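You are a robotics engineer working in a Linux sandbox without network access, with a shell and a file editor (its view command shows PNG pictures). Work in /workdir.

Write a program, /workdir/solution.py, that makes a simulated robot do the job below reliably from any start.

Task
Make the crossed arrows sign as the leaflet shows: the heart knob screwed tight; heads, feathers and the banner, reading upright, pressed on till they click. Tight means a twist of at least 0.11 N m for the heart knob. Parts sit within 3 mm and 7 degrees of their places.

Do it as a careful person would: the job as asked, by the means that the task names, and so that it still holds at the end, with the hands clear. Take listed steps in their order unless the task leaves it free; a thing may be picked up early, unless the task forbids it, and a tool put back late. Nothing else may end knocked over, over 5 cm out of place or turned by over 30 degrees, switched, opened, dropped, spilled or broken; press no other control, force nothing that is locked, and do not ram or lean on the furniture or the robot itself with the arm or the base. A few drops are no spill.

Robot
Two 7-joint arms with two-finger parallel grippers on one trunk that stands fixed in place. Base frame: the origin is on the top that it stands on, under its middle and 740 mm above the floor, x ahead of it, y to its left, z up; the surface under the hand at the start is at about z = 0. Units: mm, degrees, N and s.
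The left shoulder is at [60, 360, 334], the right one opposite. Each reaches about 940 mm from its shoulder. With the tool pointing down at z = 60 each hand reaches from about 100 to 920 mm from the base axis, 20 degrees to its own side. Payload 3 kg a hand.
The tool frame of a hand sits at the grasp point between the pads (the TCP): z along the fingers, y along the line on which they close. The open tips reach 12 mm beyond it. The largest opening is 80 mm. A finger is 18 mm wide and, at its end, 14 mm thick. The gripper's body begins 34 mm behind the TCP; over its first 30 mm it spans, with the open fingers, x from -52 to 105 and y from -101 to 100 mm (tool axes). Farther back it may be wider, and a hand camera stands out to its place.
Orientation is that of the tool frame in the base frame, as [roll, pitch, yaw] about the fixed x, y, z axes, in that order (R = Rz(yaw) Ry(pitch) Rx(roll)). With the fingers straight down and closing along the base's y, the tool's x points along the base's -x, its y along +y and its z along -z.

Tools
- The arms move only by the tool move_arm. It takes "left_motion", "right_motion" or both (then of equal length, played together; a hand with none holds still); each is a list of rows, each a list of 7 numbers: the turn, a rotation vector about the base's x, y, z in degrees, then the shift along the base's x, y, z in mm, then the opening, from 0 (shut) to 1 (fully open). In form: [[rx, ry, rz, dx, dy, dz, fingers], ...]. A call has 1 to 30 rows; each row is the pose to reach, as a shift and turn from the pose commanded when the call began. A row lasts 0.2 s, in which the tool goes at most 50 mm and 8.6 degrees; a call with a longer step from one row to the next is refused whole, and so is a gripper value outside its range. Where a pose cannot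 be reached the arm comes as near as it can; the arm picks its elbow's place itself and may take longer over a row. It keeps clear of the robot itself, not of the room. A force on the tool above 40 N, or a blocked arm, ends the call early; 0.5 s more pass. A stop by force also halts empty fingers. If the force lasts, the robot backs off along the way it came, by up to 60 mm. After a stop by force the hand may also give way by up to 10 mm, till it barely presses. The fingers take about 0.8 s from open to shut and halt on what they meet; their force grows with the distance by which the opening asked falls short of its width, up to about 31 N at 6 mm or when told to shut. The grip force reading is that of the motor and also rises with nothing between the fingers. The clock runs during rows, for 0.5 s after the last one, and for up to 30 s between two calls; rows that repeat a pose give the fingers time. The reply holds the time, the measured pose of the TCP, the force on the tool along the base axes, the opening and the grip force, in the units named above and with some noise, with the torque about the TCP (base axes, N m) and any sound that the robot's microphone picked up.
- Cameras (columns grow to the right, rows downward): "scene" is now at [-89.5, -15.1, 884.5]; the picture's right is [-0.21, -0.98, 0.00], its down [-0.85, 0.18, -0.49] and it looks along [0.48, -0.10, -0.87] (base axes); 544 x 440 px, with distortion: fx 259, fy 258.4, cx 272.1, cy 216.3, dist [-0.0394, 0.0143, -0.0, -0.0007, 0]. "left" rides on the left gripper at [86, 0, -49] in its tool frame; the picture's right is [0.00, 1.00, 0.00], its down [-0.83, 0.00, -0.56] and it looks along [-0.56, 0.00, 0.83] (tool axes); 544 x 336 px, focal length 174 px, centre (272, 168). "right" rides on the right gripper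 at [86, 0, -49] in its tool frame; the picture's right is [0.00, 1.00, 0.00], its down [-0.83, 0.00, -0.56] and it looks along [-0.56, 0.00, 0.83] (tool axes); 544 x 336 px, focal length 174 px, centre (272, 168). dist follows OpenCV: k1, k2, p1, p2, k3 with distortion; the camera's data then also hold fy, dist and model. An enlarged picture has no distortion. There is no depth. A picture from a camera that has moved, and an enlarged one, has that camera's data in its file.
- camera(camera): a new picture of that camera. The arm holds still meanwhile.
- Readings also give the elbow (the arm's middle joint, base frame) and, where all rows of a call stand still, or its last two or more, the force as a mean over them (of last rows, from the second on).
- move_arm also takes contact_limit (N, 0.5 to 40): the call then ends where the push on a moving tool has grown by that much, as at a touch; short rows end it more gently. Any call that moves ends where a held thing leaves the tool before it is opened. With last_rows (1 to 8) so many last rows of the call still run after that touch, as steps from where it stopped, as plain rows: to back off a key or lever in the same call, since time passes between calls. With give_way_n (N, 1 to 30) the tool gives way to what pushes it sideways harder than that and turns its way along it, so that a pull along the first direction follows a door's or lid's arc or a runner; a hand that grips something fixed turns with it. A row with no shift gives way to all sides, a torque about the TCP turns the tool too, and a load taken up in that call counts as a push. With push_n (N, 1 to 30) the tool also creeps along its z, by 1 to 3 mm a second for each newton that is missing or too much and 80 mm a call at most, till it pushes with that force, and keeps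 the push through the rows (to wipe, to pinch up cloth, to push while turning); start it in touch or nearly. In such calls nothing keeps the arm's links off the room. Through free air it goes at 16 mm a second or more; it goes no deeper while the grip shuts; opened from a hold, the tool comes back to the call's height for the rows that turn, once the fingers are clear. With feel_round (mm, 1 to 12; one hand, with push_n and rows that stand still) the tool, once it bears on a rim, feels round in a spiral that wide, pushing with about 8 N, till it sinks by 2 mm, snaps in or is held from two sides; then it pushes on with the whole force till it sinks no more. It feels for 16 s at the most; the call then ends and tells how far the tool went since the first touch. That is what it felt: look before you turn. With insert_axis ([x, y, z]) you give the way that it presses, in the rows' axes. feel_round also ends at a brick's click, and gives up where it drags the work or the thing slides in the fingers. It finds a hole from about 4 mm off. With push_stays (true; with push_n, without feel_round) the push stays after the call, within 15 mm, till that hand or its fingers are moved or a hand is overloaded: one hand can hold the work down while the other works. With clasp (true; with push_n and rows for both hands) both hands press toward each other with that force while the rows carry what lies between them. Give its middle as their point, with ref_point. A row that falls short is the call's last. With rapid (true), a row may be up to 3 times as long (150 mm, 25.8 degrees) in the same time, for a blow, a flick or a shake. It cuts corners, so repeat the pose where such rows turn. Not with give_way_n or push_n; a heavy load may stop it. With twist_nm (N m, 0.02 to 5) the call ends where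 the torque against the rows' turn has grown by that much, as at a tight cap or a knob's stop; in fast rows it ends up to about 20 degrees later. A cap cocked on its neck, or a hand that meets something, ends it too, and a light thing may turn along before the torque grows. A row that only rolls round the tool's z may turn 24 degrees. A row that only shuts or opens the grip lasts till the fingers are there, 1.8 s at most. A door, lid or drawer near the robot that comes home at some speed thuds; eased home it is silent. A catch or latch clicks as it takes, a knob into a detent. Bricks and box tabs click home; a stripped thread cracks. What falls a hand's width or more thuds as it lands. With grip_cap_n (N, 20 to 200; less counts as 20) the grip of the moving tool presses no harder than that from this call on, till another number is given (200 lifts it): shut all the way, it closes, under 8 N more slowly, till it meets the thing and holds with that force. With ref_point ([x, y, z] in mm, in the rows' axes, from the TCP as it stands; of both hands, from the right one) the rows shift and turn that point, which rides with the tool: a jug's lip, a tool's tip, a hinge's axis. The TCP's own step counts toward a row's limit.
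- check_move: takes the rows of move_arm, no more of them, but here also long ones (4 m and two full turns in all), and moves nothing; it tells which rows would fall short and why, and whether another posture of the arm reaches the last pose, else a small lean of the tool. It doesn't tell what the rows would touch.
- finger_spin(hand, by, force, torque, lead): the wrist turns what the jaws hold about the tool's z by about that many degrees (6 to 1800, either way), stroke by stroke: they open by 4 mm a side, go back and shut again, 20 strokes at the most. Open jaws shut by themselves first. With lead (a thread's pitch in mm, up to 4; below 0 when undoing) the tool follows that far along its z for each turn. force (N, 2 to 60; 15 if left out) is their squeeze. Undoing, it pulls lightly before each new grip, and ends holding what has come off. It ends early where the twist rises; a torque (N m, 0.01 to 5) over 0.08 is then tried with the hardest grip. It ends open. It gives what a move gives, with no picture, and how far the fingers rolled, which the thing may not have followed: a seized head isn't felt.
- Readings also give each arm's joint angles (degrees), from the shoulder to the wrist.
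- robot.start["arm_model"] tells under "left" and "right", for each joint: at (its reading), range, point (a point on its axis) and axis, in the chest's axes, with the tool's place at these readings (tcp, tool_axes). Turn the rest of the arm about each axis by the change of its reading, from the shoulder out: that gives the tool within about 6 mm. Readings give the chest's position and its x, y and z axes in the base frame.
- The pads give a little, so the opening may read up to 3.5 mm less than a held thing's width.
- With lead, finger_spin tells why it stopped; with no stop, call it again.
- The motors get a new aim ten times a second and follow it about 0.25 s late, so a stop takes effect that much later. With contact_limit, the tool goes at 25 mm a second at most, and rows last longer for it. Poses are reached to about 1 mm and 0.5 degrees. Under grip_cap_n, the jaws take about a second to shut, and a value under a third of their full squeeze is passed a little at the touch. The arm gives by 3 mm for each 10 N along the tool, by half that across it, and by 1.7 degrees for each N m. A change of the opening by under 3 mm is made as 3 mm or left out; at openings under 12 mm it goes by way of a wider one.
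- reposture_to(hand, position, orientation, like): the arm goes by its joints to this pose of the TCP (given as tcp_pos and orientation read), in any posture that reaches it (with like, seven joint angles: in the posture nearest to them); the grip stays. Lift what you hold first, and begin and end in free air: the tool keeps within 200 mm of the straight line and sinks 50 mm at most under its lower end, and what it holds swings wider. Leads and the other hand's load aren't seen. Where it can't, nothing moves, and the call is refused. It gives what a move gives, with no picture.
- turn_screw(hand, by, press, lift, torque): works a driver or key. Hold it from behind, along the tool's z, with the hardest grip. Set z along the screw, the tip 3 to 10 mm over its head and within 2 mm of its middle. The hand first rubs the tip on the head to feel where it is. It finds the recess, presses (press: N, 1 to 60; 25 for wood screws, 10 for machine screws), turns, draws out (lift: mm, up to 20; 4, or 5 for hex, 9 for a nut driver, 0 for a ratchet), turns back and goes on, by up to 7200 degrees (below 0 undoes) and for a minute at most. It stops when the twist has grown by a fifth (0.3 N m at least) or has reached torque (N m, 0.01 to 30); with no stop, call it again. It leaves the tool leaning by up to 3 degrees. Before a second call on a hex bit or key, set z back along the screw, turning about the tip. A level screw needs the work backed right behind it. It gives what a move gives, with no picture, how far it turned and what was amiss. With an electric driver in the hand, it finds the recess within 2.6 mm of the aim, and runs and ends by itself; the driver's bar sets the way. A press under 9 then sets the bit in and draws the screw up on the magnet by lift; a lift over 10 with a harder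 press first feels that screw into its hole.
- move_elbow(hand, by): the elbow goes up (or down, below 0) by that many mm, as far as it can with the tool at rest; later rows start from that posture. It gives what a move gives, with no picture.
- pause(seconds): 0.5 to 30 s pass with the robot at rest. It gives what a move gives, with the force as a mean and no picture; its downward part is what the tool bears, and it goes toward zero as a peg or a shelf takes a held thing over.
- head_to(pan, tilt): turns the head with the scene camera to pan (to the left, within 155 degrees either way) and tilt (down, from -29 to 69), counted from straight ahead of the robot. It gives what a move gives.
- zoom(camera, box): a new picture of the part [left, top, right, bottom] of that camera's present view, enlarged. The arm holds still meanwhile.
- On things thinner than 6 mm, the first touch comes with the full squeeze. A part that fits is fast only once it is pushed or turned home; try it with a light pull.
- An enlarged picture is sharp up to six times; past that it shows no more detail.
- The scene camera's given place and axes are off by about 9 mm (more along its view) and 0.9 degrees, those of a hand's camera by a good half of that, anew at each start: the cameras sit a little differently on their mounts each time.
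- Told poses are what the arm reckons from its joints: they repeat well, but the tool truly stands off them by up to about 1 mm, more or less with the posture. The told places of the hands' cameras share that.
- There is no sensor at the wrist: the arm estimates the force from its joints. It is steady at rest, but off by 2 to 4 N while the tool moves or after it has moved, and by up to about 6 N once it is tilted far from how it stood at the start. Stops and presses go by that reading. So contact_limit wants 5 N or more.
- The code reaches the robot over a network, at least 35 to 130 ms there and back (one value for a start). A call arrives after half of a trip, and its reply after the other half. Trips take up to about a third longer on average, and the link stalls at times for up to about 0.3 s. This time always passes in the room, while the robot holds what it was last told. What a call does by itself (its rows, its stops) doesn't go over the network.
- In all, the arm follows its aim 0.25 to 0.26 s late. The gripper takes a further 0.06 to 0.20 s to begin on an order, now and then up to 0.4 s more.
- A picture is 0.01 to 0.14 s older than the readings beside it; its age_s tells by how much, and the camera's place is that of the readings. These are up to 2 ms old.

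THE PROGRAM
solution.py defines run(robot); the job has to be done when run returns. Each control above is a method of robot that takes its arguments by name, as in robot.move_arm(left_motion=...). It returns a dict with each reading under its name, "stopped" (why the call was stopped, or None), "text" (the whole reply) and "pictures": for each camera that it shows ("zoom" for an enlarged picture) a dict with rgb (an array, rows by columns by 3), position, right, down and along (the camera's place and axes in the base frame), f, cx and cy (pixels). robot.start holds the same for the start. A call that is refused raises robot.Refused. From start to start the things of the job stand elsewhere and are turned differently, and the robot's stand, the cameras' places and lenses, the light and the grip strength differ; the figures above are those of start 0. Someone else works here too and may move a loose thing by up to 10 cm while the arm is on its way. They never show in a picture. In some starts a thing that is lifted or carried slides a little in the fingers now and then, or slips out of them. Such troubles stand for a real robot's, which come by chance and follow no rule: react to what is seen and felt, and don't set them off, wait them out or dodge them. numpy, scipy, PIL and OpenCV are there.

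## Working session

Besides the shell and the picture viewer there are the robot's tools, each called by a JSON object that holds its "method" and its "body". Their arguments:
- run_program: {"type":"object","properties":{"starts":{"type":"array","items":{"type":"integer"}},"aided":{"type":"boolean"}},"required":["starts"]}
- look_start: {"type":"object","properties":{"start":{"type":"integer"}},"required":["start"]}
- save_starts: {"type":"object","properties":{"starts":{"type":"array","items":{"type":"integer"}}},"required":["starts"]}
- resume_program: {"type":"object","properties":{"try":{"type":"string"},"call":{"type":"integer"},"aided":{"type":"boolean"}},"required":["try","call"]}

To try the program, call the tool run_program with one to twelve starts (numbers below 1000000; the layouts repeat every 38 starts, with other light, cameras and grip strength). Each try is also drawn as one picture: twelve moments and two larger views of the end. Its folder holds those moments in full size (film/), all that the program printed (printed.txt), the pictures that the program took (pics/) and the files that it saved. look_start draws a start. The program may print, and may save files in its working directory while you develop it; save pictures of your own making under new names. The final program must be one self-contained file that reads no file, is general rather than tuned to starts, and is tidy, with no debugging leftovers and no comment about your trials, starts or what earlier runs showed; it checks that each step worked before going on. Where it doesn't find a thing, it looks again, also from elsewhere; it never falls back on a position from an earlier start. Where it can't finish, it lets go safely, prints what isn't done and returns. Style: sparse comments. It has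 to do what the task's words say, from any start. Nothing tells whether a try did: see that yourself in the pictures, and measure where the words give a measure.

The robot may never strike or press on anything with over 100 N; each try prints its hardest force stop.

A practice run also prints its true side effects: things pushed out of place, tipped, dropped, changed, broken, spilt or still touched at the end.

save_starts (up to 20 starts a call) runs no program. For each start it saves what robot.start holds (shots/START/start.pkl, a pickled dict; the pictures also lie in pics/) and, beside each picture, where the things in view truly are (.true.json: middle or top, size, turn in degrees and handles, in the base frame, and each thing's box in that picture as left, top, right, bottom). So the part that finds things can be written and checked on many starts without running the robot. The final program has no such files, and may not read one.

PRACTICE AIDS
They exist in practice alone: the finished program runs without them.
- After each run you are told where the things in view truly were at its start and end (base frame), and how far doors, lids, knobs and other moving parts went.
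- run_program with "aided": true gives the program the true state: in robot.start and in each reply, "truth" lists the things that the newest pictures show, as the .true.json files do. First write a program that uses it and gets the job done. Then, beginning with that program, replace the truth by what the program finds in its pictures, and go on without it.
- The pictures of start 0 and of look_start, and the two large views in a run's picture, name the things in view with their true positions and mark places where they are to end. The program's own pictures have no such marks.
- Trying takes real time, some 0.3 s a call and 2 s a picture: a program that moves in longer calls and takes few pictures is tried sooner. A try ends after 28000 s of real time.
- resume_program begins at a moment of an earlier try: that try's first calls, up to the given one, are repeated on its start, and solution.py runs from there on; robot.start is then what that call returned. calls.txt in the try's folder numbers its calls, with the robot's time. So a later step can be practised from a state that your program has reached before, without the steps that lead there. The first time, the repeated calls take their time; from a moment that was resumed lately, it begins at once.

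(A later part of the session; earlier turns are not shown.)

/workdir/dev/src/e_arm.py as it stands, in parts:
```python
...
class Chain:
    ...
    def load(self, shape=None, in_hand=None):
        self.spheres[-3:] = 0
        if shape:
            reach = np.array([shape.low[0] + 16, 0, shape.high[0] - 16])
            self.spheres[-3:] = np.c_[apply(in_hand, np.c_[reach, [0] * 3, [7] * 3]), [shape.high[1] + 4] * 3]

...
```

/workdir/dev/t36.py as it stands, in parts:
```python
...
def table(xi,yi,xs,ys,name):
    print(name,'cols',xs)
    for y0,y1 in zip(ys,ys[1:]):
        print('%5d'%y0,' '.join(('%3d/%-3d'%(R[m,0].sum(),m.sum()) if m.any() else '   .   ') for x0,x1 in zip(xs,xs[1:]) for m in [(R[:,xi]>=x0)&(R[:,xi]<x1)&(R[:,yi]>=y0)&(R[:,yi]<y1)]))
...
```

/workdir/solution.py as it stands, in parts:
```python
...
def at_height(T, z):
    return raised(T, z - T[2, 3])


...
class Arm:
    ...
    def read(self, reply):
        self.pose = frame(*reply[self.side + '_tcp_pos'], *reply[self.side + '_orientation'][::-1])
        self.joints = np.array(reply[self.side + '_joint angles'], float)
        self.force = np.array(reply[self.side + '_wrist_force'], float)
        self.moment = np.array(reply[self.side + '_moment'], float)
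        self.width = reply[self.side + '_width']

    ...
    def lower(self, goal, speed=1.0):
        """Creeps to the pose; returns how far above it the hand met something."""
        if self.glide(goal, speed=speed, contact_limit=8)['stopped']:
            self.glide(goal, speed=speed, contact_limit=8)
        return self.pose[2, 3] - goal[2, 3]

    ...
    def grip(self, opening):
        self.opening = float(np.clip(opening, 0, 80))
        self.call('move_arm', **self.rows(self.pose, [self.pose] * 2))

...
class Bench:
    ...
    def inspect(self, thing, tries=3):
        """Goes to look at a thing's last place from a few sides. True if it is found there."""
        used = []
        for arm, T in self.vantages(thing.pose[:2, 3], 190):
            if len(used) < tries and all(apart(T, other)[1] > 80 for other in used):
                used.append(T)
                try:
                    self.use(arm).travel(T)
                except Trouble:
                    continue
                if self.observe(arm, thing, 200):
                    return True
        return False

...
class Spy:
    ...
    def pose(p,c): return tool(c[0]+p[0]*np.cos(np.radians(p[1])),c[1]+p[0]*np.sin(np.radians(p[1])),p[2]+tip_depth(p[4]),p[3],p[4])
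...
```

View /workdir/start0/pics/000_scene.png

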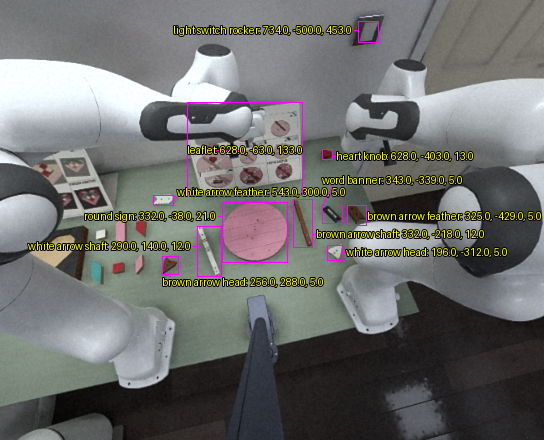

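```bash
cd /workdir; ls runs | tail -14; cat dev/cl.py dev/tr.sh dev/t19.py dev/pk.py; cat dev/t35.py
```

```text
027_start18
027_start22
027_start3
028_start0
028_start18
028_start22
028_start3
029_start123
029_start161
029_start199
029_start47
029_start85
029_start9
replay
import sys, pickle, numpy as np
np.set_printoptions(precision=1, suppress=True, linewidth=220)
L=pickle.load(open(f'/workdir/runs/{sys.argv[1]}/log.pkl','rb'))
a,b=int(sys.argv[2]),int(sys.argv[3]); side=sys.argv[4] if len(sys.argv)>4 else None
for i in range(a,min(b+1,len(L))):
    n,kw,r=L[i]
    if isinstance(r,str): print(i,n,'REFUSED',r[:80]); continue
    if n in('camera','zoom','check_move'): print(i,n,kw.get('camera',''),r['text'][:200].replace('\n',' | ') if n=='check_move' else ''); continue
    s=side or kw.get('hand') or ('left' if 'left_motion' in kw else 'right')
    m=kw.get(s+'_motion'); o={k:v for k,v in kw.items() if k in('push_n','contact_limit','twist_nm')}
    f=lambda v:' '.join('%.1f'%x for x in v); g=lambda v:' '.join('%.0f'%x for x in v)
    print(i,n[:4],s[0],'t%.0f'%r['time_s'],len(m) if m else '',o or '','|',f(r[s+'_tcp_pos']),'|',g(r[s+'_orientation']),'| q',g(r[s+'_joint angles']),'| F',g(r[s+'_wrist_force']),'w%.1f'%r[s+'_width'],(r['stopped'] or '')[:50],r.get('heard',''))
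#!/bin/bash
# tr.sh run from-pattern [n]: compact trace
sed -n "/$2/,\$p" /workdir/runs/$1/trace.txt | grep -v '^ *[~^]*$\|Traceback\|raise \|^<run_path>\|^    [a-z].*self\.\|^    self\.' | sed 's/File "solution.py", //; s/  */ /g' | cut -c1-150 | head -${3:-40}
from t5 import *
class R: pass
def setup(s):
    r=R(); r.start=pickle.load(open(f'/workdir/shots/{s}/start.pkl','rb')); T=layout(s); b=Job(r); room=b.room
    room.wall=(740. if max(t['centre'][0] for t in T.values())>700 or 'light switch rocker' not in T else 690.)-20; room.foot[:]=room.wall
    G=room.GRID; room.table[:]=(G[...,0]>0)&(G[...,0]<room.wall)&(G[...,1]>min(-480,min(t['centre'][1] for n,t in T.items() if n in names)-60))&(G[...,1]<340)
    for n,t in T.items():
        if 'leaflet' in n and 'size' in t:
            m=np.abs(G[0,:,1]-t['centre'][1])<t['size'][0]/2+15; room.foot[m]=t['centre'][0]-t['size'][1]/2-10
    room.table&=G[...,0]<room.foot
    for n,th in zip(names,[b.sign,*b.parts]):
        if n in T:
            th.pose=frame(*T[n]['centre'][:2],0,T[n]['yaw']); th.seen_closely=True
            P=lattice(th.shape.low,th.shape.high,2).reshape(-1,3); P=P[th.shape.height_at(P)>0]
            room.table[room.cells(*apply(th.pose,P).T[:2])]=False
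    for a in b.arms:
        a.calibrated=True; a.pose=a.home; q=a.chain.solve(a.home); a.joints=a.parked=q[a.chain.strain(q,np.array([[0,0,5000,1.]])).argmin()]
    return b,T
def mount(b,p):
    if p.pose is not None:
        P=lattice(p.shape.low,p.shape.high,2).reshape(-1,3); b.room.table[b.room.cells(*apply(p.pose,P).T[:2])]=True
    p.pose=p.goal(); p.placed=True
if __name__=='__main__':
  for s in map(int,sys.argv[1:]):
    b,T=setup(s); out=[]; t0=time.time()
    for p in b.parts:
        seats=b.seat_costs(p,p.goal()); m=min(seats.values())
        if m==np.inf: out.append('SHIFT')
        elif p.pose is None: out.append('?')
        else:
            w=b.plan(p,seats)
            out.append('DRAG(%d,%d)'%tuple(p.pose[:2,3]) if w is None else w[0].side[0]+('relay%d'%p.grips[w[1]].tilt if w[3] is not None else '')+('!%d'%m if m>4 else ''))
        mount(b,p)
    print(s,'sign',xyz(b.sign.pose)[[0,1,5]].astype(int),' '.join(out),'%.0fs'%(time.time()-t0),flush=True)
# pk.py run cols scale call...  : montage of the pictures of these calls (negative: from the end)
from vis import *
L=load(sys.argv[1]); P=[(i,next(iter(r['pictures'].values()))['rgb']) for i,(n,kw,r) in enumerate(L) if n in('camera','zoom') and isinstance(r,dict)]
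if len(sys.argv)<3: print([i for i,_ in P]); sys.exit()
ims=[]
for c in map(int,sys.argv[4:]):
    i,im=P[c] if c<0 else min(P,key=lambda p:abs(p[0]-c)); im=(255*(im/255.)**.75).astype(np.uint8); s=float(sys.argv[3]); im=cv2.resize(im,None,fx=s,fy=s,interpolation=cv2.INTER_CUBIC if s>1 else cv2.INTER_AREA); cv2.putText(im,str(i),(3,14),0,.5,(255,255,0),1); ims.append(im)
save('dev/v.png',ims,int(sys.argv[2]))
from t19 import *
def plain(arm,T,th):
    q=arm.chain.solve(T,3)
    q=q[(np.abs(q[:,2])<th)&(np.abs(q[:,4])<th+10)]
    if not len(q): return -99
    own,room=arm.chain.clearances(q,arm.obstacle()); sl=np.minimum(q-arm.chain.low,arm.chain.high-q).min(1)
    return np.min([own,room-5,3*sl-5],0).max()
for s in range(38):
    b,T=setup(s); out=[]
    for p in b.parts:
        G=p.goal(); best=[]
        for arm in b.arms:
            v=-99
            for g in p.grips:
                if g.mounts:
                    P=b.seating(p,g.pose,G)
                    if p.shape is KNOB: P+=[about(P[1],G[:3,3],a) for a in(-135,-180)]
                    v=max(v,min(plain(arm,X,8) for X in P))
            best.append(v)
        out.append('%3d/%-3d'%tuple(np.clip(best,-99,40))); p.pose=G
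    print('%2d'%s,'%16s'%xyz(b.sign.pose)[[0,1,5]].astype(int),' '.join(out).replace('-99','  x').replace(' 40','  .').replace('40 ','.  '),flush=True)
```

```bash
cd /workdir; dev/tr.sh 028_start22 "== white head" 70; python3 - <<'E'
import pickle
L=pickle.load(open('/workdir/runs/028_start22/log.pkl','rb'))
seen=set()
for n,kw,r in L:
    if isinstance(r,dict):
        key=(n,bool(r.get('stopped')),tuple(sorted(k for k in kw if 'motion' not in k)))
        if key not in seen and n in('move_arm','reposture_to','check_move'):
            seen.add(key); print(n,key,'::',r['text'][:160].replace('\n',' | '),'...',r.get('stopped'))
print(len(L))
E
```

```text
== white head call 277
 saw white head [177.5 -32.2 0. 0. 0. 149.8] 0.9 0.99
 fit white head [-0.1 0.4 -0.1 -0. -0. -0. ] 1.0
 grip white head left 0 43.6 [ 0. 0.2 -0.2 -0. -0.3 0.1] [ 1.7 -0.9 -0.9]
 fit sign [-1.6 1.2 -0.3 -0.1 -0.1 -0.2] 0.86
 held [ 1.3 1. -1. -0. 0.1 -0.8] 0.98
 fit sign [-0.2 0.1 -0.2 -0.1 -0.1 0. ] 0.93
 fit white shaft [-0.5 -0.5 -0. 0. 0. -0.1] 0.96
 off [ 2.2 -0.5 18.1 -0. -0.1 -0.3]
 held [ 1.3 1. -0.9 0.1 0.1 -0.8] 0.95
 fit sign [-0.5 -0.1 0.1 -0.1 -0.1 0. ] 0.76
 fit white shaft [ 0. -0.3 0.1 0. -0. 0. ] 0.79
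 off [ 0.6 -0.1 0.2 0.1 -0.1 0.1]
 short 8.73 [ 1.2 -0.5 -0.3] [ 0.4 0.4 -8.2 0.1 0. -0.1]
 fit sign [ 0.7 0.2 -0.3 -0.1 -0.1 -0.1] 0.92
 held [ 1.7 1.1 -0.7 0.2 -0.3 -0.7] 0.94
 fit sign [-0.3 0.1 -0.2 -0.1 -0.2 0. ] 0.89
 fit white shaft [-0.1 0.2 0. 0. 0. -0. ] 0.91
 off [ 0.5 -0.4 19. -0. -0.4 -0.3]
 held [ 1.5 1.1 -1.1 0.1 -0.3 -0.8] 0.92
 fit sign [-0.3 -0.4 -0.2 -0.1 -0.1 0.1] 0.74
 fit white shaft [ 0. -0.1 0. 0. 0. -0. ] 0.46
Setback: the seat of the white head is not to be seen.
 line 1412, in attach
 T = self.line_up()
 line 1395, in line_up
 SOUND 323 heard snap
 TEXT 323 heard: snap
 saw white head [329.1 69.7 0. 0. 0. 130. ] 0.67 0.0
 saw white head [ 444.2 -82.6 0. 0. 0. -124.4] 0.39 0.15
 saw white head [329.1 89.7 0. 0. 0. 140. ] 0.82 0.0
 saw white head [546. 179.9 0. 0. 0. 110.6] 0.66 0.16
 saw white head [ 88.7 298. 0. 0. 0. -116.1] 0.57 0.18
 saw white head [ 546.8 114.8 0. 0. 0. -116.4] 0.56 0.3
 saw white head [306.6 69.7 0. 0. 0. 130. ] 0.79 0.0
 saw white head [ 545.2 -106.4 0. 0. 0. 115.4] 0.55 0.35
 saw white head [ 545.1 21.4 0. 0. 0. -114.3] 0.52 0.49
 saw white head [436.6 -50.3 0. 0. 0. 160. ] 0.51 0.0
 saw white head [298.5 94.3 0. 0. 0. 134.3] 0.85 0.5
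 saw white head [450.4 301.6 0. 0. 0. 166.7] 0.82 0.42
 saw white head [ 97.2 302.4 0. 0. 0. -112. ] 0.46 0.1
 saw white head [359.1 57.2 0. 0. 0. 40. ] 0.4 0.0
 saw white head [ 557.6 -177.1 4.7 -4.1 -1.1 -114.7] 0.49 0.42
 saw white head [ 2.1 -68.3 2.7 0.2 1.2 94.5] 0.36 0.19
 saw white head [ 548.2 12.5 0. 0. 0. -116.4] 0.63 0.39
 saw white head [457.5 -37.5 0. 0. 0. -70. ] 0.55 0.0
 saw white head [ 548.4 -196.2 0. 0. 0. -116.4] 0.47 0.39
 saw white head [547.9 -48.4 0. 0. 0. 115.2] 0.38 0.26
 saw white head [ 556. 95. 4.3 -3.6 -1.6 -116. ] 0.61 0.44
 saw white head [ 556.5 -81.8 6.8 -1.7 -1.9 -117. ] 0.51 0.32
 saw white head [ 558.5 -171. -1.3 -0. -1.7 -101.4] 0.48 0.26
 saw white head [ 376.9 -364.8 0.6 -0. 0.5 -25.3] 0.42 0.19
 saw white head [322.5 80. 0. 0. 0. 130. ] 0.81 0.0
 saw white head [ 56.2 283.4 0. 0. 0. -35.9] 0.58 0.36
 saw white head [ 546. -191.3 0. 0. 0. 116.6] 0.53 0.3
 saw white head [445. -40. 0. 0. 0. 160.] 0.52 0.0
 saw white head [311.4 89. 0. 0. 0. 134.6] 0.82 0.26
 saw white head [452.9 320.4 0. 0. 0. -6.9] 0.59 0.29
 saw white head [ 544.3 140.5 0. 0. 0. -115.1] 0.41 0.24
 saw white head [541.6 191. 0. 0. 0. 94.5] 0.38 0.23
 saw white head [ 543.1 -196.6 0. 0. 0. -117.1] 0.47 0.24
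 saw white head [ 547.9 -115.4 0. 0. 0. 115.6] 0.35 0.32
 saw white head [544.9 -44.9 0. 0. 0. 107.1] 0.34 0.43
 saw white head [ 551.9 -169.1 -2.6 -2.6 2.4 -101. ] 0.52 0.25
 saw white head [ 548.2 -81.6 0.7 1.3 0.8 -115.8] 0.49 0.16
 saw white head [ 25.9 -259.8 2.9 -0. -0.1 133.5] 0.43 0.08
 saw white head [ 546.8 59.3 1.4 2. 1.9 -115. ] 0.35 0.37
 saw white head [294. 82.2 0. 0. 0. 134.7] 0.82 0.84
 saw white head [327.6 73.3 0. 0. 0. 140. ] 0.6 0.0
 saw white head [ 370.1 8.3 0. 0. 0. -140. ] 0.34 0.0
reposture_to ('reposture_to', False, ('hand', 'like', 'orientation', 'position')) :: time_s: 5.4 | left_tcp_pos: [560.9, 112.5, 266.7] | left_orientation: [179.9, -0.1, 179.9] | left_wrist_force: [-0.2, 0.0, 0.0] | left_moment: [0.0, -0.02, 0.0] | left_wi ... None
check_move ('check_move', False, ()) :: every row is in reach ... None
move_arm ('move_arm', False, ()) :: time_s: 51.7 | left_tcp_pos: [428.9, 184.2, 44.1] | left_orientation: [179.7, -0.2, -172.4] | left_wrist_force: [1.1, -0.7, 0.4] | left_moment: [0.0, 0.02, 0.08] | left_w ... None
move_arm ('move_arm', False, ('contact_limit',)) :: time_s: 56.6 | left_tcp_pos: [429.8, 184.9, 14.9] | left_orientation: [-179.8, -0.3, -172.9] | left_wrist_force: [1.3, -1.2, 0.2] | left_moment: [0.06, 0.11, 0.14] | left ... None
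move_arm ('move_arm', False, ('push_n',)) :: time_s: 85.6 | left_tcp_pos: [370.7, 29.2, 32.7] | left_orientation: [180.0, 0.3, -46.6] | left_wrist_force: [-1.1, 0.6, 8.8] | left_mean force: [-0.97, -0.22, 7.8] | lef ... None
move_arm ('move_arm', True, ('contact_limit',)) :: time_s: 135.4 | left_tcp_pos: [397.4, 27.7, 38.8] | left_orientation: [-175.5, -0.1, -136.6] | left_wrist_force: [1.5, -1.3, 1.7] | left_moment: [0.22, 0.23, 0.11] | left ... stopped in row 12 (left hand): the force on the tool changed by as much as was asked; the commanded pose now lies on the row's line, as far along as the tool got
move_arm ('move_arm', False, ('push_n', 'ref_point', 'twist_nm')) :: time_s: 243.2 | left_tcp_pos: [386.5, 19.6, 66.2] | left_orientation: [179.8, 0.0, -14.2] | left_wrist_force: [-0.6, -1.4, 13.5] | left_moment: [0.13, -0.04, 0.07] | left ... None
move_arm ('move_arm', True, ('push_n', 'ref_point', 'twist_nm')) :: time_s: 464.6 | left_tcp_pos: [380.2, 11.0, 56.6] | left_orientation: [179.8, -0.1, 152.2] | left_wrist_force: [1.9, -0.1, -0.8] | left_moment: [-0.31, 0.3, 0.15] | left_ ... stopped in row 4 (left hand): the torque grew by the amount asked; the commanded pose is now the measured one
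move_arm ('move_arm', False, ('push_n', 'ref_point')) :: time_s: 466.4 | left_tcp_pos: [380.3, 11.1, 55.6] | left_orientation: [180.0, 0.4, 143.1] | left_wrist_force: [-3.5, 1.5, 17.6] | left_moment: [-0.04, 0.01, 0.57] | left_ ... None
825
```

```bash
cd /workdir; ls runs/028_start22; cat dev/replay.py; python3 dev/cl.py 028_start22 300 326
```

```text
calls.txt
film
film.png
fits.pkl
log.pkl
pics
printed.txt
solution.py
trace.txt
# replay.py run solution.py : runs a build against a run's log (same calls only)
import sys,os,pickle,cv2,numpy as np,runpy
run=sys.argv[1]; L=pickle.load(open(f'/workdir/runs/{run}/log.pkl','rb'))
for n,kw,r in L:
    if isinstance(r,dict):
        for p in (r.get('pictures') or {}).values(): p['rgb']=cv2.imdecode(p['rgb'],1)
class Robot:
    class Refused(Exception): pass
    start=L[0][2]; i=0
    def __getattr__(s,name):
        def f(**kw):
            s.i+=1; n,k,r=L[s.i]
            assert n==name,('diverged',s.i,n,name)
            if isinstance(r,str): raise s.Refused(r)
            return r
        return f
g=runpy.run_path(os.path.abspath(sys.argv[2])); os.makedirs('/workdir/runs/replay',exist_ok=True); os.chdir('/workdir/runs/replay'); g['run'](Robot())
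300 move l t501 1  | 330.0 67.8 61.8 | 180 0 -45 | q 46 12 1 155 -1 13 -177 | F 0 -1 -0 w43.6  
301 move l t502 1  | 328.8 69.3 61.7 | -180 -0 -45 | q 47 12 0 156 -2 12 -177 | F 2 0 -0 w43.6  
302 move l t502 1  | 330.3 68.9 61.6 | -180 0 -45 | q 46 12 1 156 -1 13 -177 | F 1 0 -0 w43.6  
303 move l t503 1  | 329.1 69.2 62.6 | -180 0 -45 | q 46 12 1 156 -1 13 -177 | F 1 -1 -1 w43.6  
304 move l t504 1  | 329.0 68.5 61.6 | -180 0 -45 | q 46 12 1 156 -1 13 -177 | F 1 -0 -0 w43.6  
305 move l t506 17 {'contact_limit': 8} | 329.5 68.1 55.1 | -180 0 -45 | q 47 13 0 155 -1 12 -176 | F 1 -1 1 w43.6 stopped in row 10 (left hand): the force on the to 
306 move l t508 10 {'contact_limit': 8} | 329.5 68.2 55.1 | -180 0 -45 | q 47 13 0 155 -2 12 -176 | F 1 -0 -0 w43.6 stopped in row 5 (left hand): the force on the too 
307 move l t510 5  | 329.2 69.4 80.9 | -180 0 -45 | q 46 8 1 156 -1 16 -176 | F 1 -0 -2 w43.6  
308 check_move  every row is in reach
309 move l t510 1  | 329.3 69.4 80.7 | -180 0 -45 | q 46 8 1 156 -1 16 -177 | F 2 -0 -2 w43.6  
310 camera left 
311 camera left 
312 zoom left 
313 move l t512 4  | 330.0 67.8 62.3 | -180 0 -45 | q 46 12 1 156 -2 13 -176 | F 0 -0 1 w43.6  
314 move l t513 1  | 329.1 69.4 61.1 | 180 -1 -45 | q 45 12 1 156 -2 11 -176 | F -0 -1 0 w43.6  
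315 move l t514 1  | 329.1 69.8 62.3 | -180 -1 -45 | q 45 12 2 156 -2 11 -177 | F 0 -2 -0 w43.6  
316 move l t515 1  | 329.9 68.3 62.0 | -180 -0 -45 | q 46 12 1 156 -3 12 -176 | F -0 -1 0 w43.6  
317 move l t516 1  | 329.2 68.6 61.0 | -180 0 -45 | q 46 12 1 156 -2 12 -176 | F 0 -1 1 w43.6  
318 camera left 
319 zoom left 
320 move l t517 4  | 329.0 69.2 81.3 | -180 0 -45 | q 45 8 2 156 -2 16 -176 | F 1 -2 -1 w43.6  
321 move l t522 18 {'contact_limit': 8} | 329.2 69.0 65.2 | -180 0 -45 | q 45 11 2 156 -2 13 -176 | F 1 -2 2 w43.6  
322 move l t526 18 {'contact_limit': 8} | 329.0 68.9 48.1 | -180 0 -45 | q 45 15 2 155 -3 10 -175 | F 1 -1 1 w43.6  
323 move l t528 18 {'contact_limit': 8} | 329.0 69.2 46.3 | -180 0 -45 | q 45 15 2 155 -3 10 -175 | F 0 -1 1 w43.6 stopped in row 6 (left hand): the force on the too snap
324 move l t530 18 {'contact_limit': 8} | 329.0 69.2 46.3 | -180 0 -45 | q 45 15 2 155 -3 10 -175 | F 0 -1 1 w43.6 stopped in row 5 (left hand): the force on the too 
325 move l t531 2  | 329.0 69.2 46.2 | -180 0 -45 | q 45 15 2 155 -3 10 -175 | F 0 -2 0 w53.6  
326 move l t533 6  | 329.1 68.9 71.0 | -180 0 -45 | q 44 10 3 156 -3 14 -175 | F 0 -1 -2 w53.6  
```

```bash
cd /workdir; cat > dev/t37.py <<'E'
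import pickle, numpy as np, glob
from scipy.spatial.transform import Rotation as R
np.set_printoptions(precision=2, suppress=True, linewidth=200)
E={}
for f in sorted(glob.glob('/workdir/runs/02[678]_*/log.pkl')):
    L=pickle.load(open(f,'rb')); C={}; k={}
    for n,kw,r in L[1:]:
        if not isinstance(r,dict): continue
        if n=='reposture_to':
            s=kw['hand']; C[s]=np.array(kw['position']); k[s]=0
            if r['stopped']: C.pop(s); continue
            E.setdefault('repo',[]).append(np.array(r[s+'_tcp_pos'])-C[s])
        elif n=='move_arm':
            s='left' if 'left_motion' in kw else 'right'
            if s not in C: continue
            if r['stopped'] or 'push_n' in kw: C.pop(s); continue
            m=np.array(kw[s+'_motion']); C[s]=C[s]+m[-1,3:6]; k[s]+=1
            e=np.array(r[s+'_tcp_pos'])-C[s]
            if np.abs(e).max()>4: C.pop(s); continue
            E.setdefault('move%d'%min(k[s],4),[]).append(e)
            E.setdefault('len%d'%(0 if np.abs(m[-1,3:6]).max()<.01 else 1 if np.abs(m[-1,3:6]).max()<2 else 2),[]).append(e)
for k,v in sorted(E.items()): v=np.array(v); print(k,len(v),v.mean(0),v.std(0),np.abs(v).max(0))
E
python3 dev/t37.py
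```

```text
len0 30 [-0.02 -0.07  0.  ] [0.29 0.23 0.3 ] [0.51 0.47 0.51]
len1 262 [-0.02 -0.02  0.01] [0.38 0.34 0.35] [1.17 1.   0.99]
len2 200 [-0.01 -0.02  0.12] [0.29 0.28 0.39] [0.92 0.78 1.37]
move1 63 [-0.07  0.01 -0.03] [0.28 0.26 0.32] [0.83 0.71 0.75]
move2 61 [-0.02 -0.01  0.07] [0.35 0.3  0.29] [0.77 0.86 0.62]
move3 57 [ 0.03 -0.04  0.06] [0.36 0.33 0.37] [0.73 0.77 1.2 ]
move4 311 [-0.01 -0.03  0.06] [0.35 0.32 0.39] [1.17 1.   1.37]
repo 638 [-0.04  0.02  0.07] [0.32 0.37 0.62] [1.76 2.89 9.8 ]
```

```bash
cd /workdir; grep -h "STOP\|Setback" runs/02[4-8]_*/trace.txt | cut -c1-130 | sed 's/STOP [0-9]*/STOP/; s/row [0-9]*/row/' | sort | uniq -c | sort -rn | head -30; grep -l "leav\|left the" runs/0*/trace.txt runs/0*/printed.txt 2>/dev/null; grep -n "not held\|slid too far" -B4 -A8 runs/02[4-8]_*/trace.txt | grep -v "File\|\^\^\|~~\|raise\|Traceback\|self\." | cut -c1-170 | head -50
```

```text
     18 Setback: the left arm found no way.
     16 Setback: the white head is out of reach this way.
     13 Setback: the right arm found no way.
      3 Setback: the white shaft is no longer there.
      3 Setback: the left arm was stopped (stopped (left hand): the force on the tool passed its limit at 40 N (the readings are from afte
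      3    STOP reposture_to stopped (left hand): the force on the tool passed its limit at 40 N (the readings are from after the stop
      2 Setback: the seat of the white head is not to be seen.
      1 Setback: the white shaft does not sit right.
      1 Setback: the right hand did not arrive (stopped in row (right hand): the held thing left the tool; the commanded pose is now the
      1 Setback: the right arm was stopped (stopped (right hand): the force on the tool passed its limit at 73 N (the readings are from af
      1 Setback: the right arm was stopped (stopped (right hand): the force on the tool passed its limit at 69 N (the readings are from af
      1 Setback: the knob is not on the stud.
      1 Setback: the knob cannot be turned from here.
      1 Setback: the heart knob is nowhere to be seen.
      1    STOP reposture_to stopped (right hand): the force on the tool passed its limit at 73 N (the readings are from after the sto
      1    STOP reposture_to stopped (right hand): the force on the tool passed its limit at 69 N (the readings are from after the sto
      1    STOP move_arm stopped in row (right hand): the held thing left the tool; the commanded pose is now the measured one
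runs/027_start3/trace.txt
```

```bash
cd /workdir; grep -n "held thing left" -B6 -A16 runs/027_start3/trace.txt | grep -v "File\|\^\^\|~~\|raise\|Traceback\|self\." | cut -c1-170 | head -30; grep -c grip runs/02[4-8]_*/trace.txt; grep -h "held \[" runs/02[4-8]_*/trace.txt | awk '{$1=$1};1' | sed 's/\[ /[/' | awk '{gsub(/[][]/,""); m=0; for(i=2;i<=7;i++) if(($i<0?-$i:$i)>m) m=($i<0?-$i:$i); if(m>2.2) print}' | head
```

```text
9-   saw sign [ 372.8 -517.6   -5.    -0.1   -0.7  -84.4] 0.98 0.88
10-   saw sign [ 378.2 -499.8   -4.5   -0.5    0.3  -84.5] 0.99 0.98
11-   mount right [-7.   5.7 -0.  -0.7 -0.1  0.2] 0.42
12-   saw white shaft [ 357.1 -322.2    0.     0.     0.   -15.2] 0.89 0.99
13-      fit white shaft [-0.2  0.1  0.5 -0.1  0.   0. ] 0.96
14-   grip white shaft right 10 15.2 [-0.4  0.2 -0.1  0.4  0.   0.1] [ 0.3 -1.  -0.3]
15:   STOP 44 move_arm stopped in row 5 (right hand): the held thing left the tool; the commanded pose is now the measured one
16:Setback: the right hand did not arrive (stopped in row 5 (right hand): the held thing left the tool; the commanded pose is now the measured one).
23:<run_path>.Trouble: the right hand did not arrive (stopped in row 5 (right hand): the held thing left the tool; the commanded pose is now the measured one)
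24-   saw white shaft [ 359.2 -313.3    0.     0.     0.   -15.3] 0.9 0.96
25-   saw white shaft [ 359.2 -313.2    0.     0.     0.   -15.3] 0.88 0.99
26-      fit white shaft [-0.2 -0.4  0.  -0.1  0.   0. ] 0.95
27-   grip white shaft right 30 15.2 [ 0.1  0.2  0.2  0.3  0.  -0. ] [ 0.5 -0.7 -1.6]
28-      fit sign [-0.4 -0.5 -0.5  0.  -0.1 -0.1] 0.93
29-      held [ 0.8 -0.2 -3.5 -0.7 -3.3 -0. ] 0.97
30-      fit sign [-0.  -0.  -0.3  0.  -0.   0. ] 0.89
31-    off [ 1.8  1.  15.9 -0.6 -3.3 -0.2]
32-      held [ 1.1 -0.3 -3.3 -1.  -3.2  0. ] 0.97
33-      fit sign [-0.   0.1 -0.2  0.  -0.   0. ] 0.9
34-    off [-0.5 -0.6  0.2  0.1  0.1  0.2]
35-    short 1.2 [ 0.7  0.3 -2.1] [-0.2 -0.1 -0.7 -0.1 -0.   0.1]
36-    push [-3.4  2.6  9. ] [-0.7  0.2  0.1  0.1 -0.1  0.1]
37-      fit sign [ 0.4  0.3 -0.2  0.  -0.1  0. ] 0.94
38-      fit white shaft [ 0.6 -0.1  3.1 -0.3  1.9  0.1] 0.96
39-Setback: the white shaft does not sit right.
runs/024_start0/trace.txt:1
runs/025_start0/trace.txt:1
runs/026_start0/trace.txt:3
runs/027_start0/trace.txt:5
runs/027_start18/trace.txt:2
runs/027_start22/trace.txt:2
runs/027_start3/trace.txt:2
runs/028_start0/trace.txt:3
runs/028_start18/trace.txt:5
runs/028_start22/trace.txt:5
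runs/028_start3/trace.txt:3
held 0.8 -0.2 -3.5 -0.7 -3.3 -0.  0.97
held 1.1 -0.3 -3.3 -1. -3.2 0.  0.97
held -1.1 -2.7 0.3 -3.9 0. -0.1 0.94
held -1. -2.7 0.4 -4.4 -0. -0.1 0.94
held -1.1 -2.9 0.1 -4.7 0.1 -0.2 0.93
held -1.1 -2.8 0.4 -4.8 -0. -0.2 0.95
held -1. -2.3 -3.3 -0.8 0.8 -0.8 0.98
held -1.1 -2. -3.5 -1. 1. -0.8 1.0
```

```bash
cd /workdir; sed 's/^                except Trouble:\n                    arm.lower//' runs/028_start22/solution.py > /tmp/old22.py; python3 - <<'E'
s=open('/tmp/old22.py').read()
s=s.replace("""                except Trouble:
                    arm.lower(at_height(arm.pose, grip.pose[2, 3]))""","""                except Trouble as t:
                    print('LAYFAIL',t,file=_sys.stderr); _tb.print_exc(limit=-2)
                    im=np.uint8(self.room.table[::-1,::-1])*255; cv2.imwrite('/workdir/dev/v.png',cv2.resize(im,None,fx=2,fy=2,interpolation=0)); import os; os._exit(0)""")
open('/tmp/old22.py','w').write(s)
E
time python3 dev/replay.py 028_start22 /tmp/old22.py 2>&1 | tail -12
```

```text
    raise Trouble(f'the seat of the {part.name} is not to be seen')
<run_path>.Trouble: the seat of the white head is not to be seen

During handling of the above exception, another exception occurred:

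Traceback (most recent call last):
  File "/tmp/old22.py", line 1354, in lay
    arm.carry(raised(T, CARRY), T)
    ~~~~~~~~~^^^^^^^^^^^^^^^^^^^^^
  File "/tmp/old22.py", line 850, in carry
    raise Trouble(f'the {self.side} arm found no level way')
<run_path>.Trouble: the left arm found no level way
real	0m44.842s
user	0m43.830s
sys	0m1.351s
```

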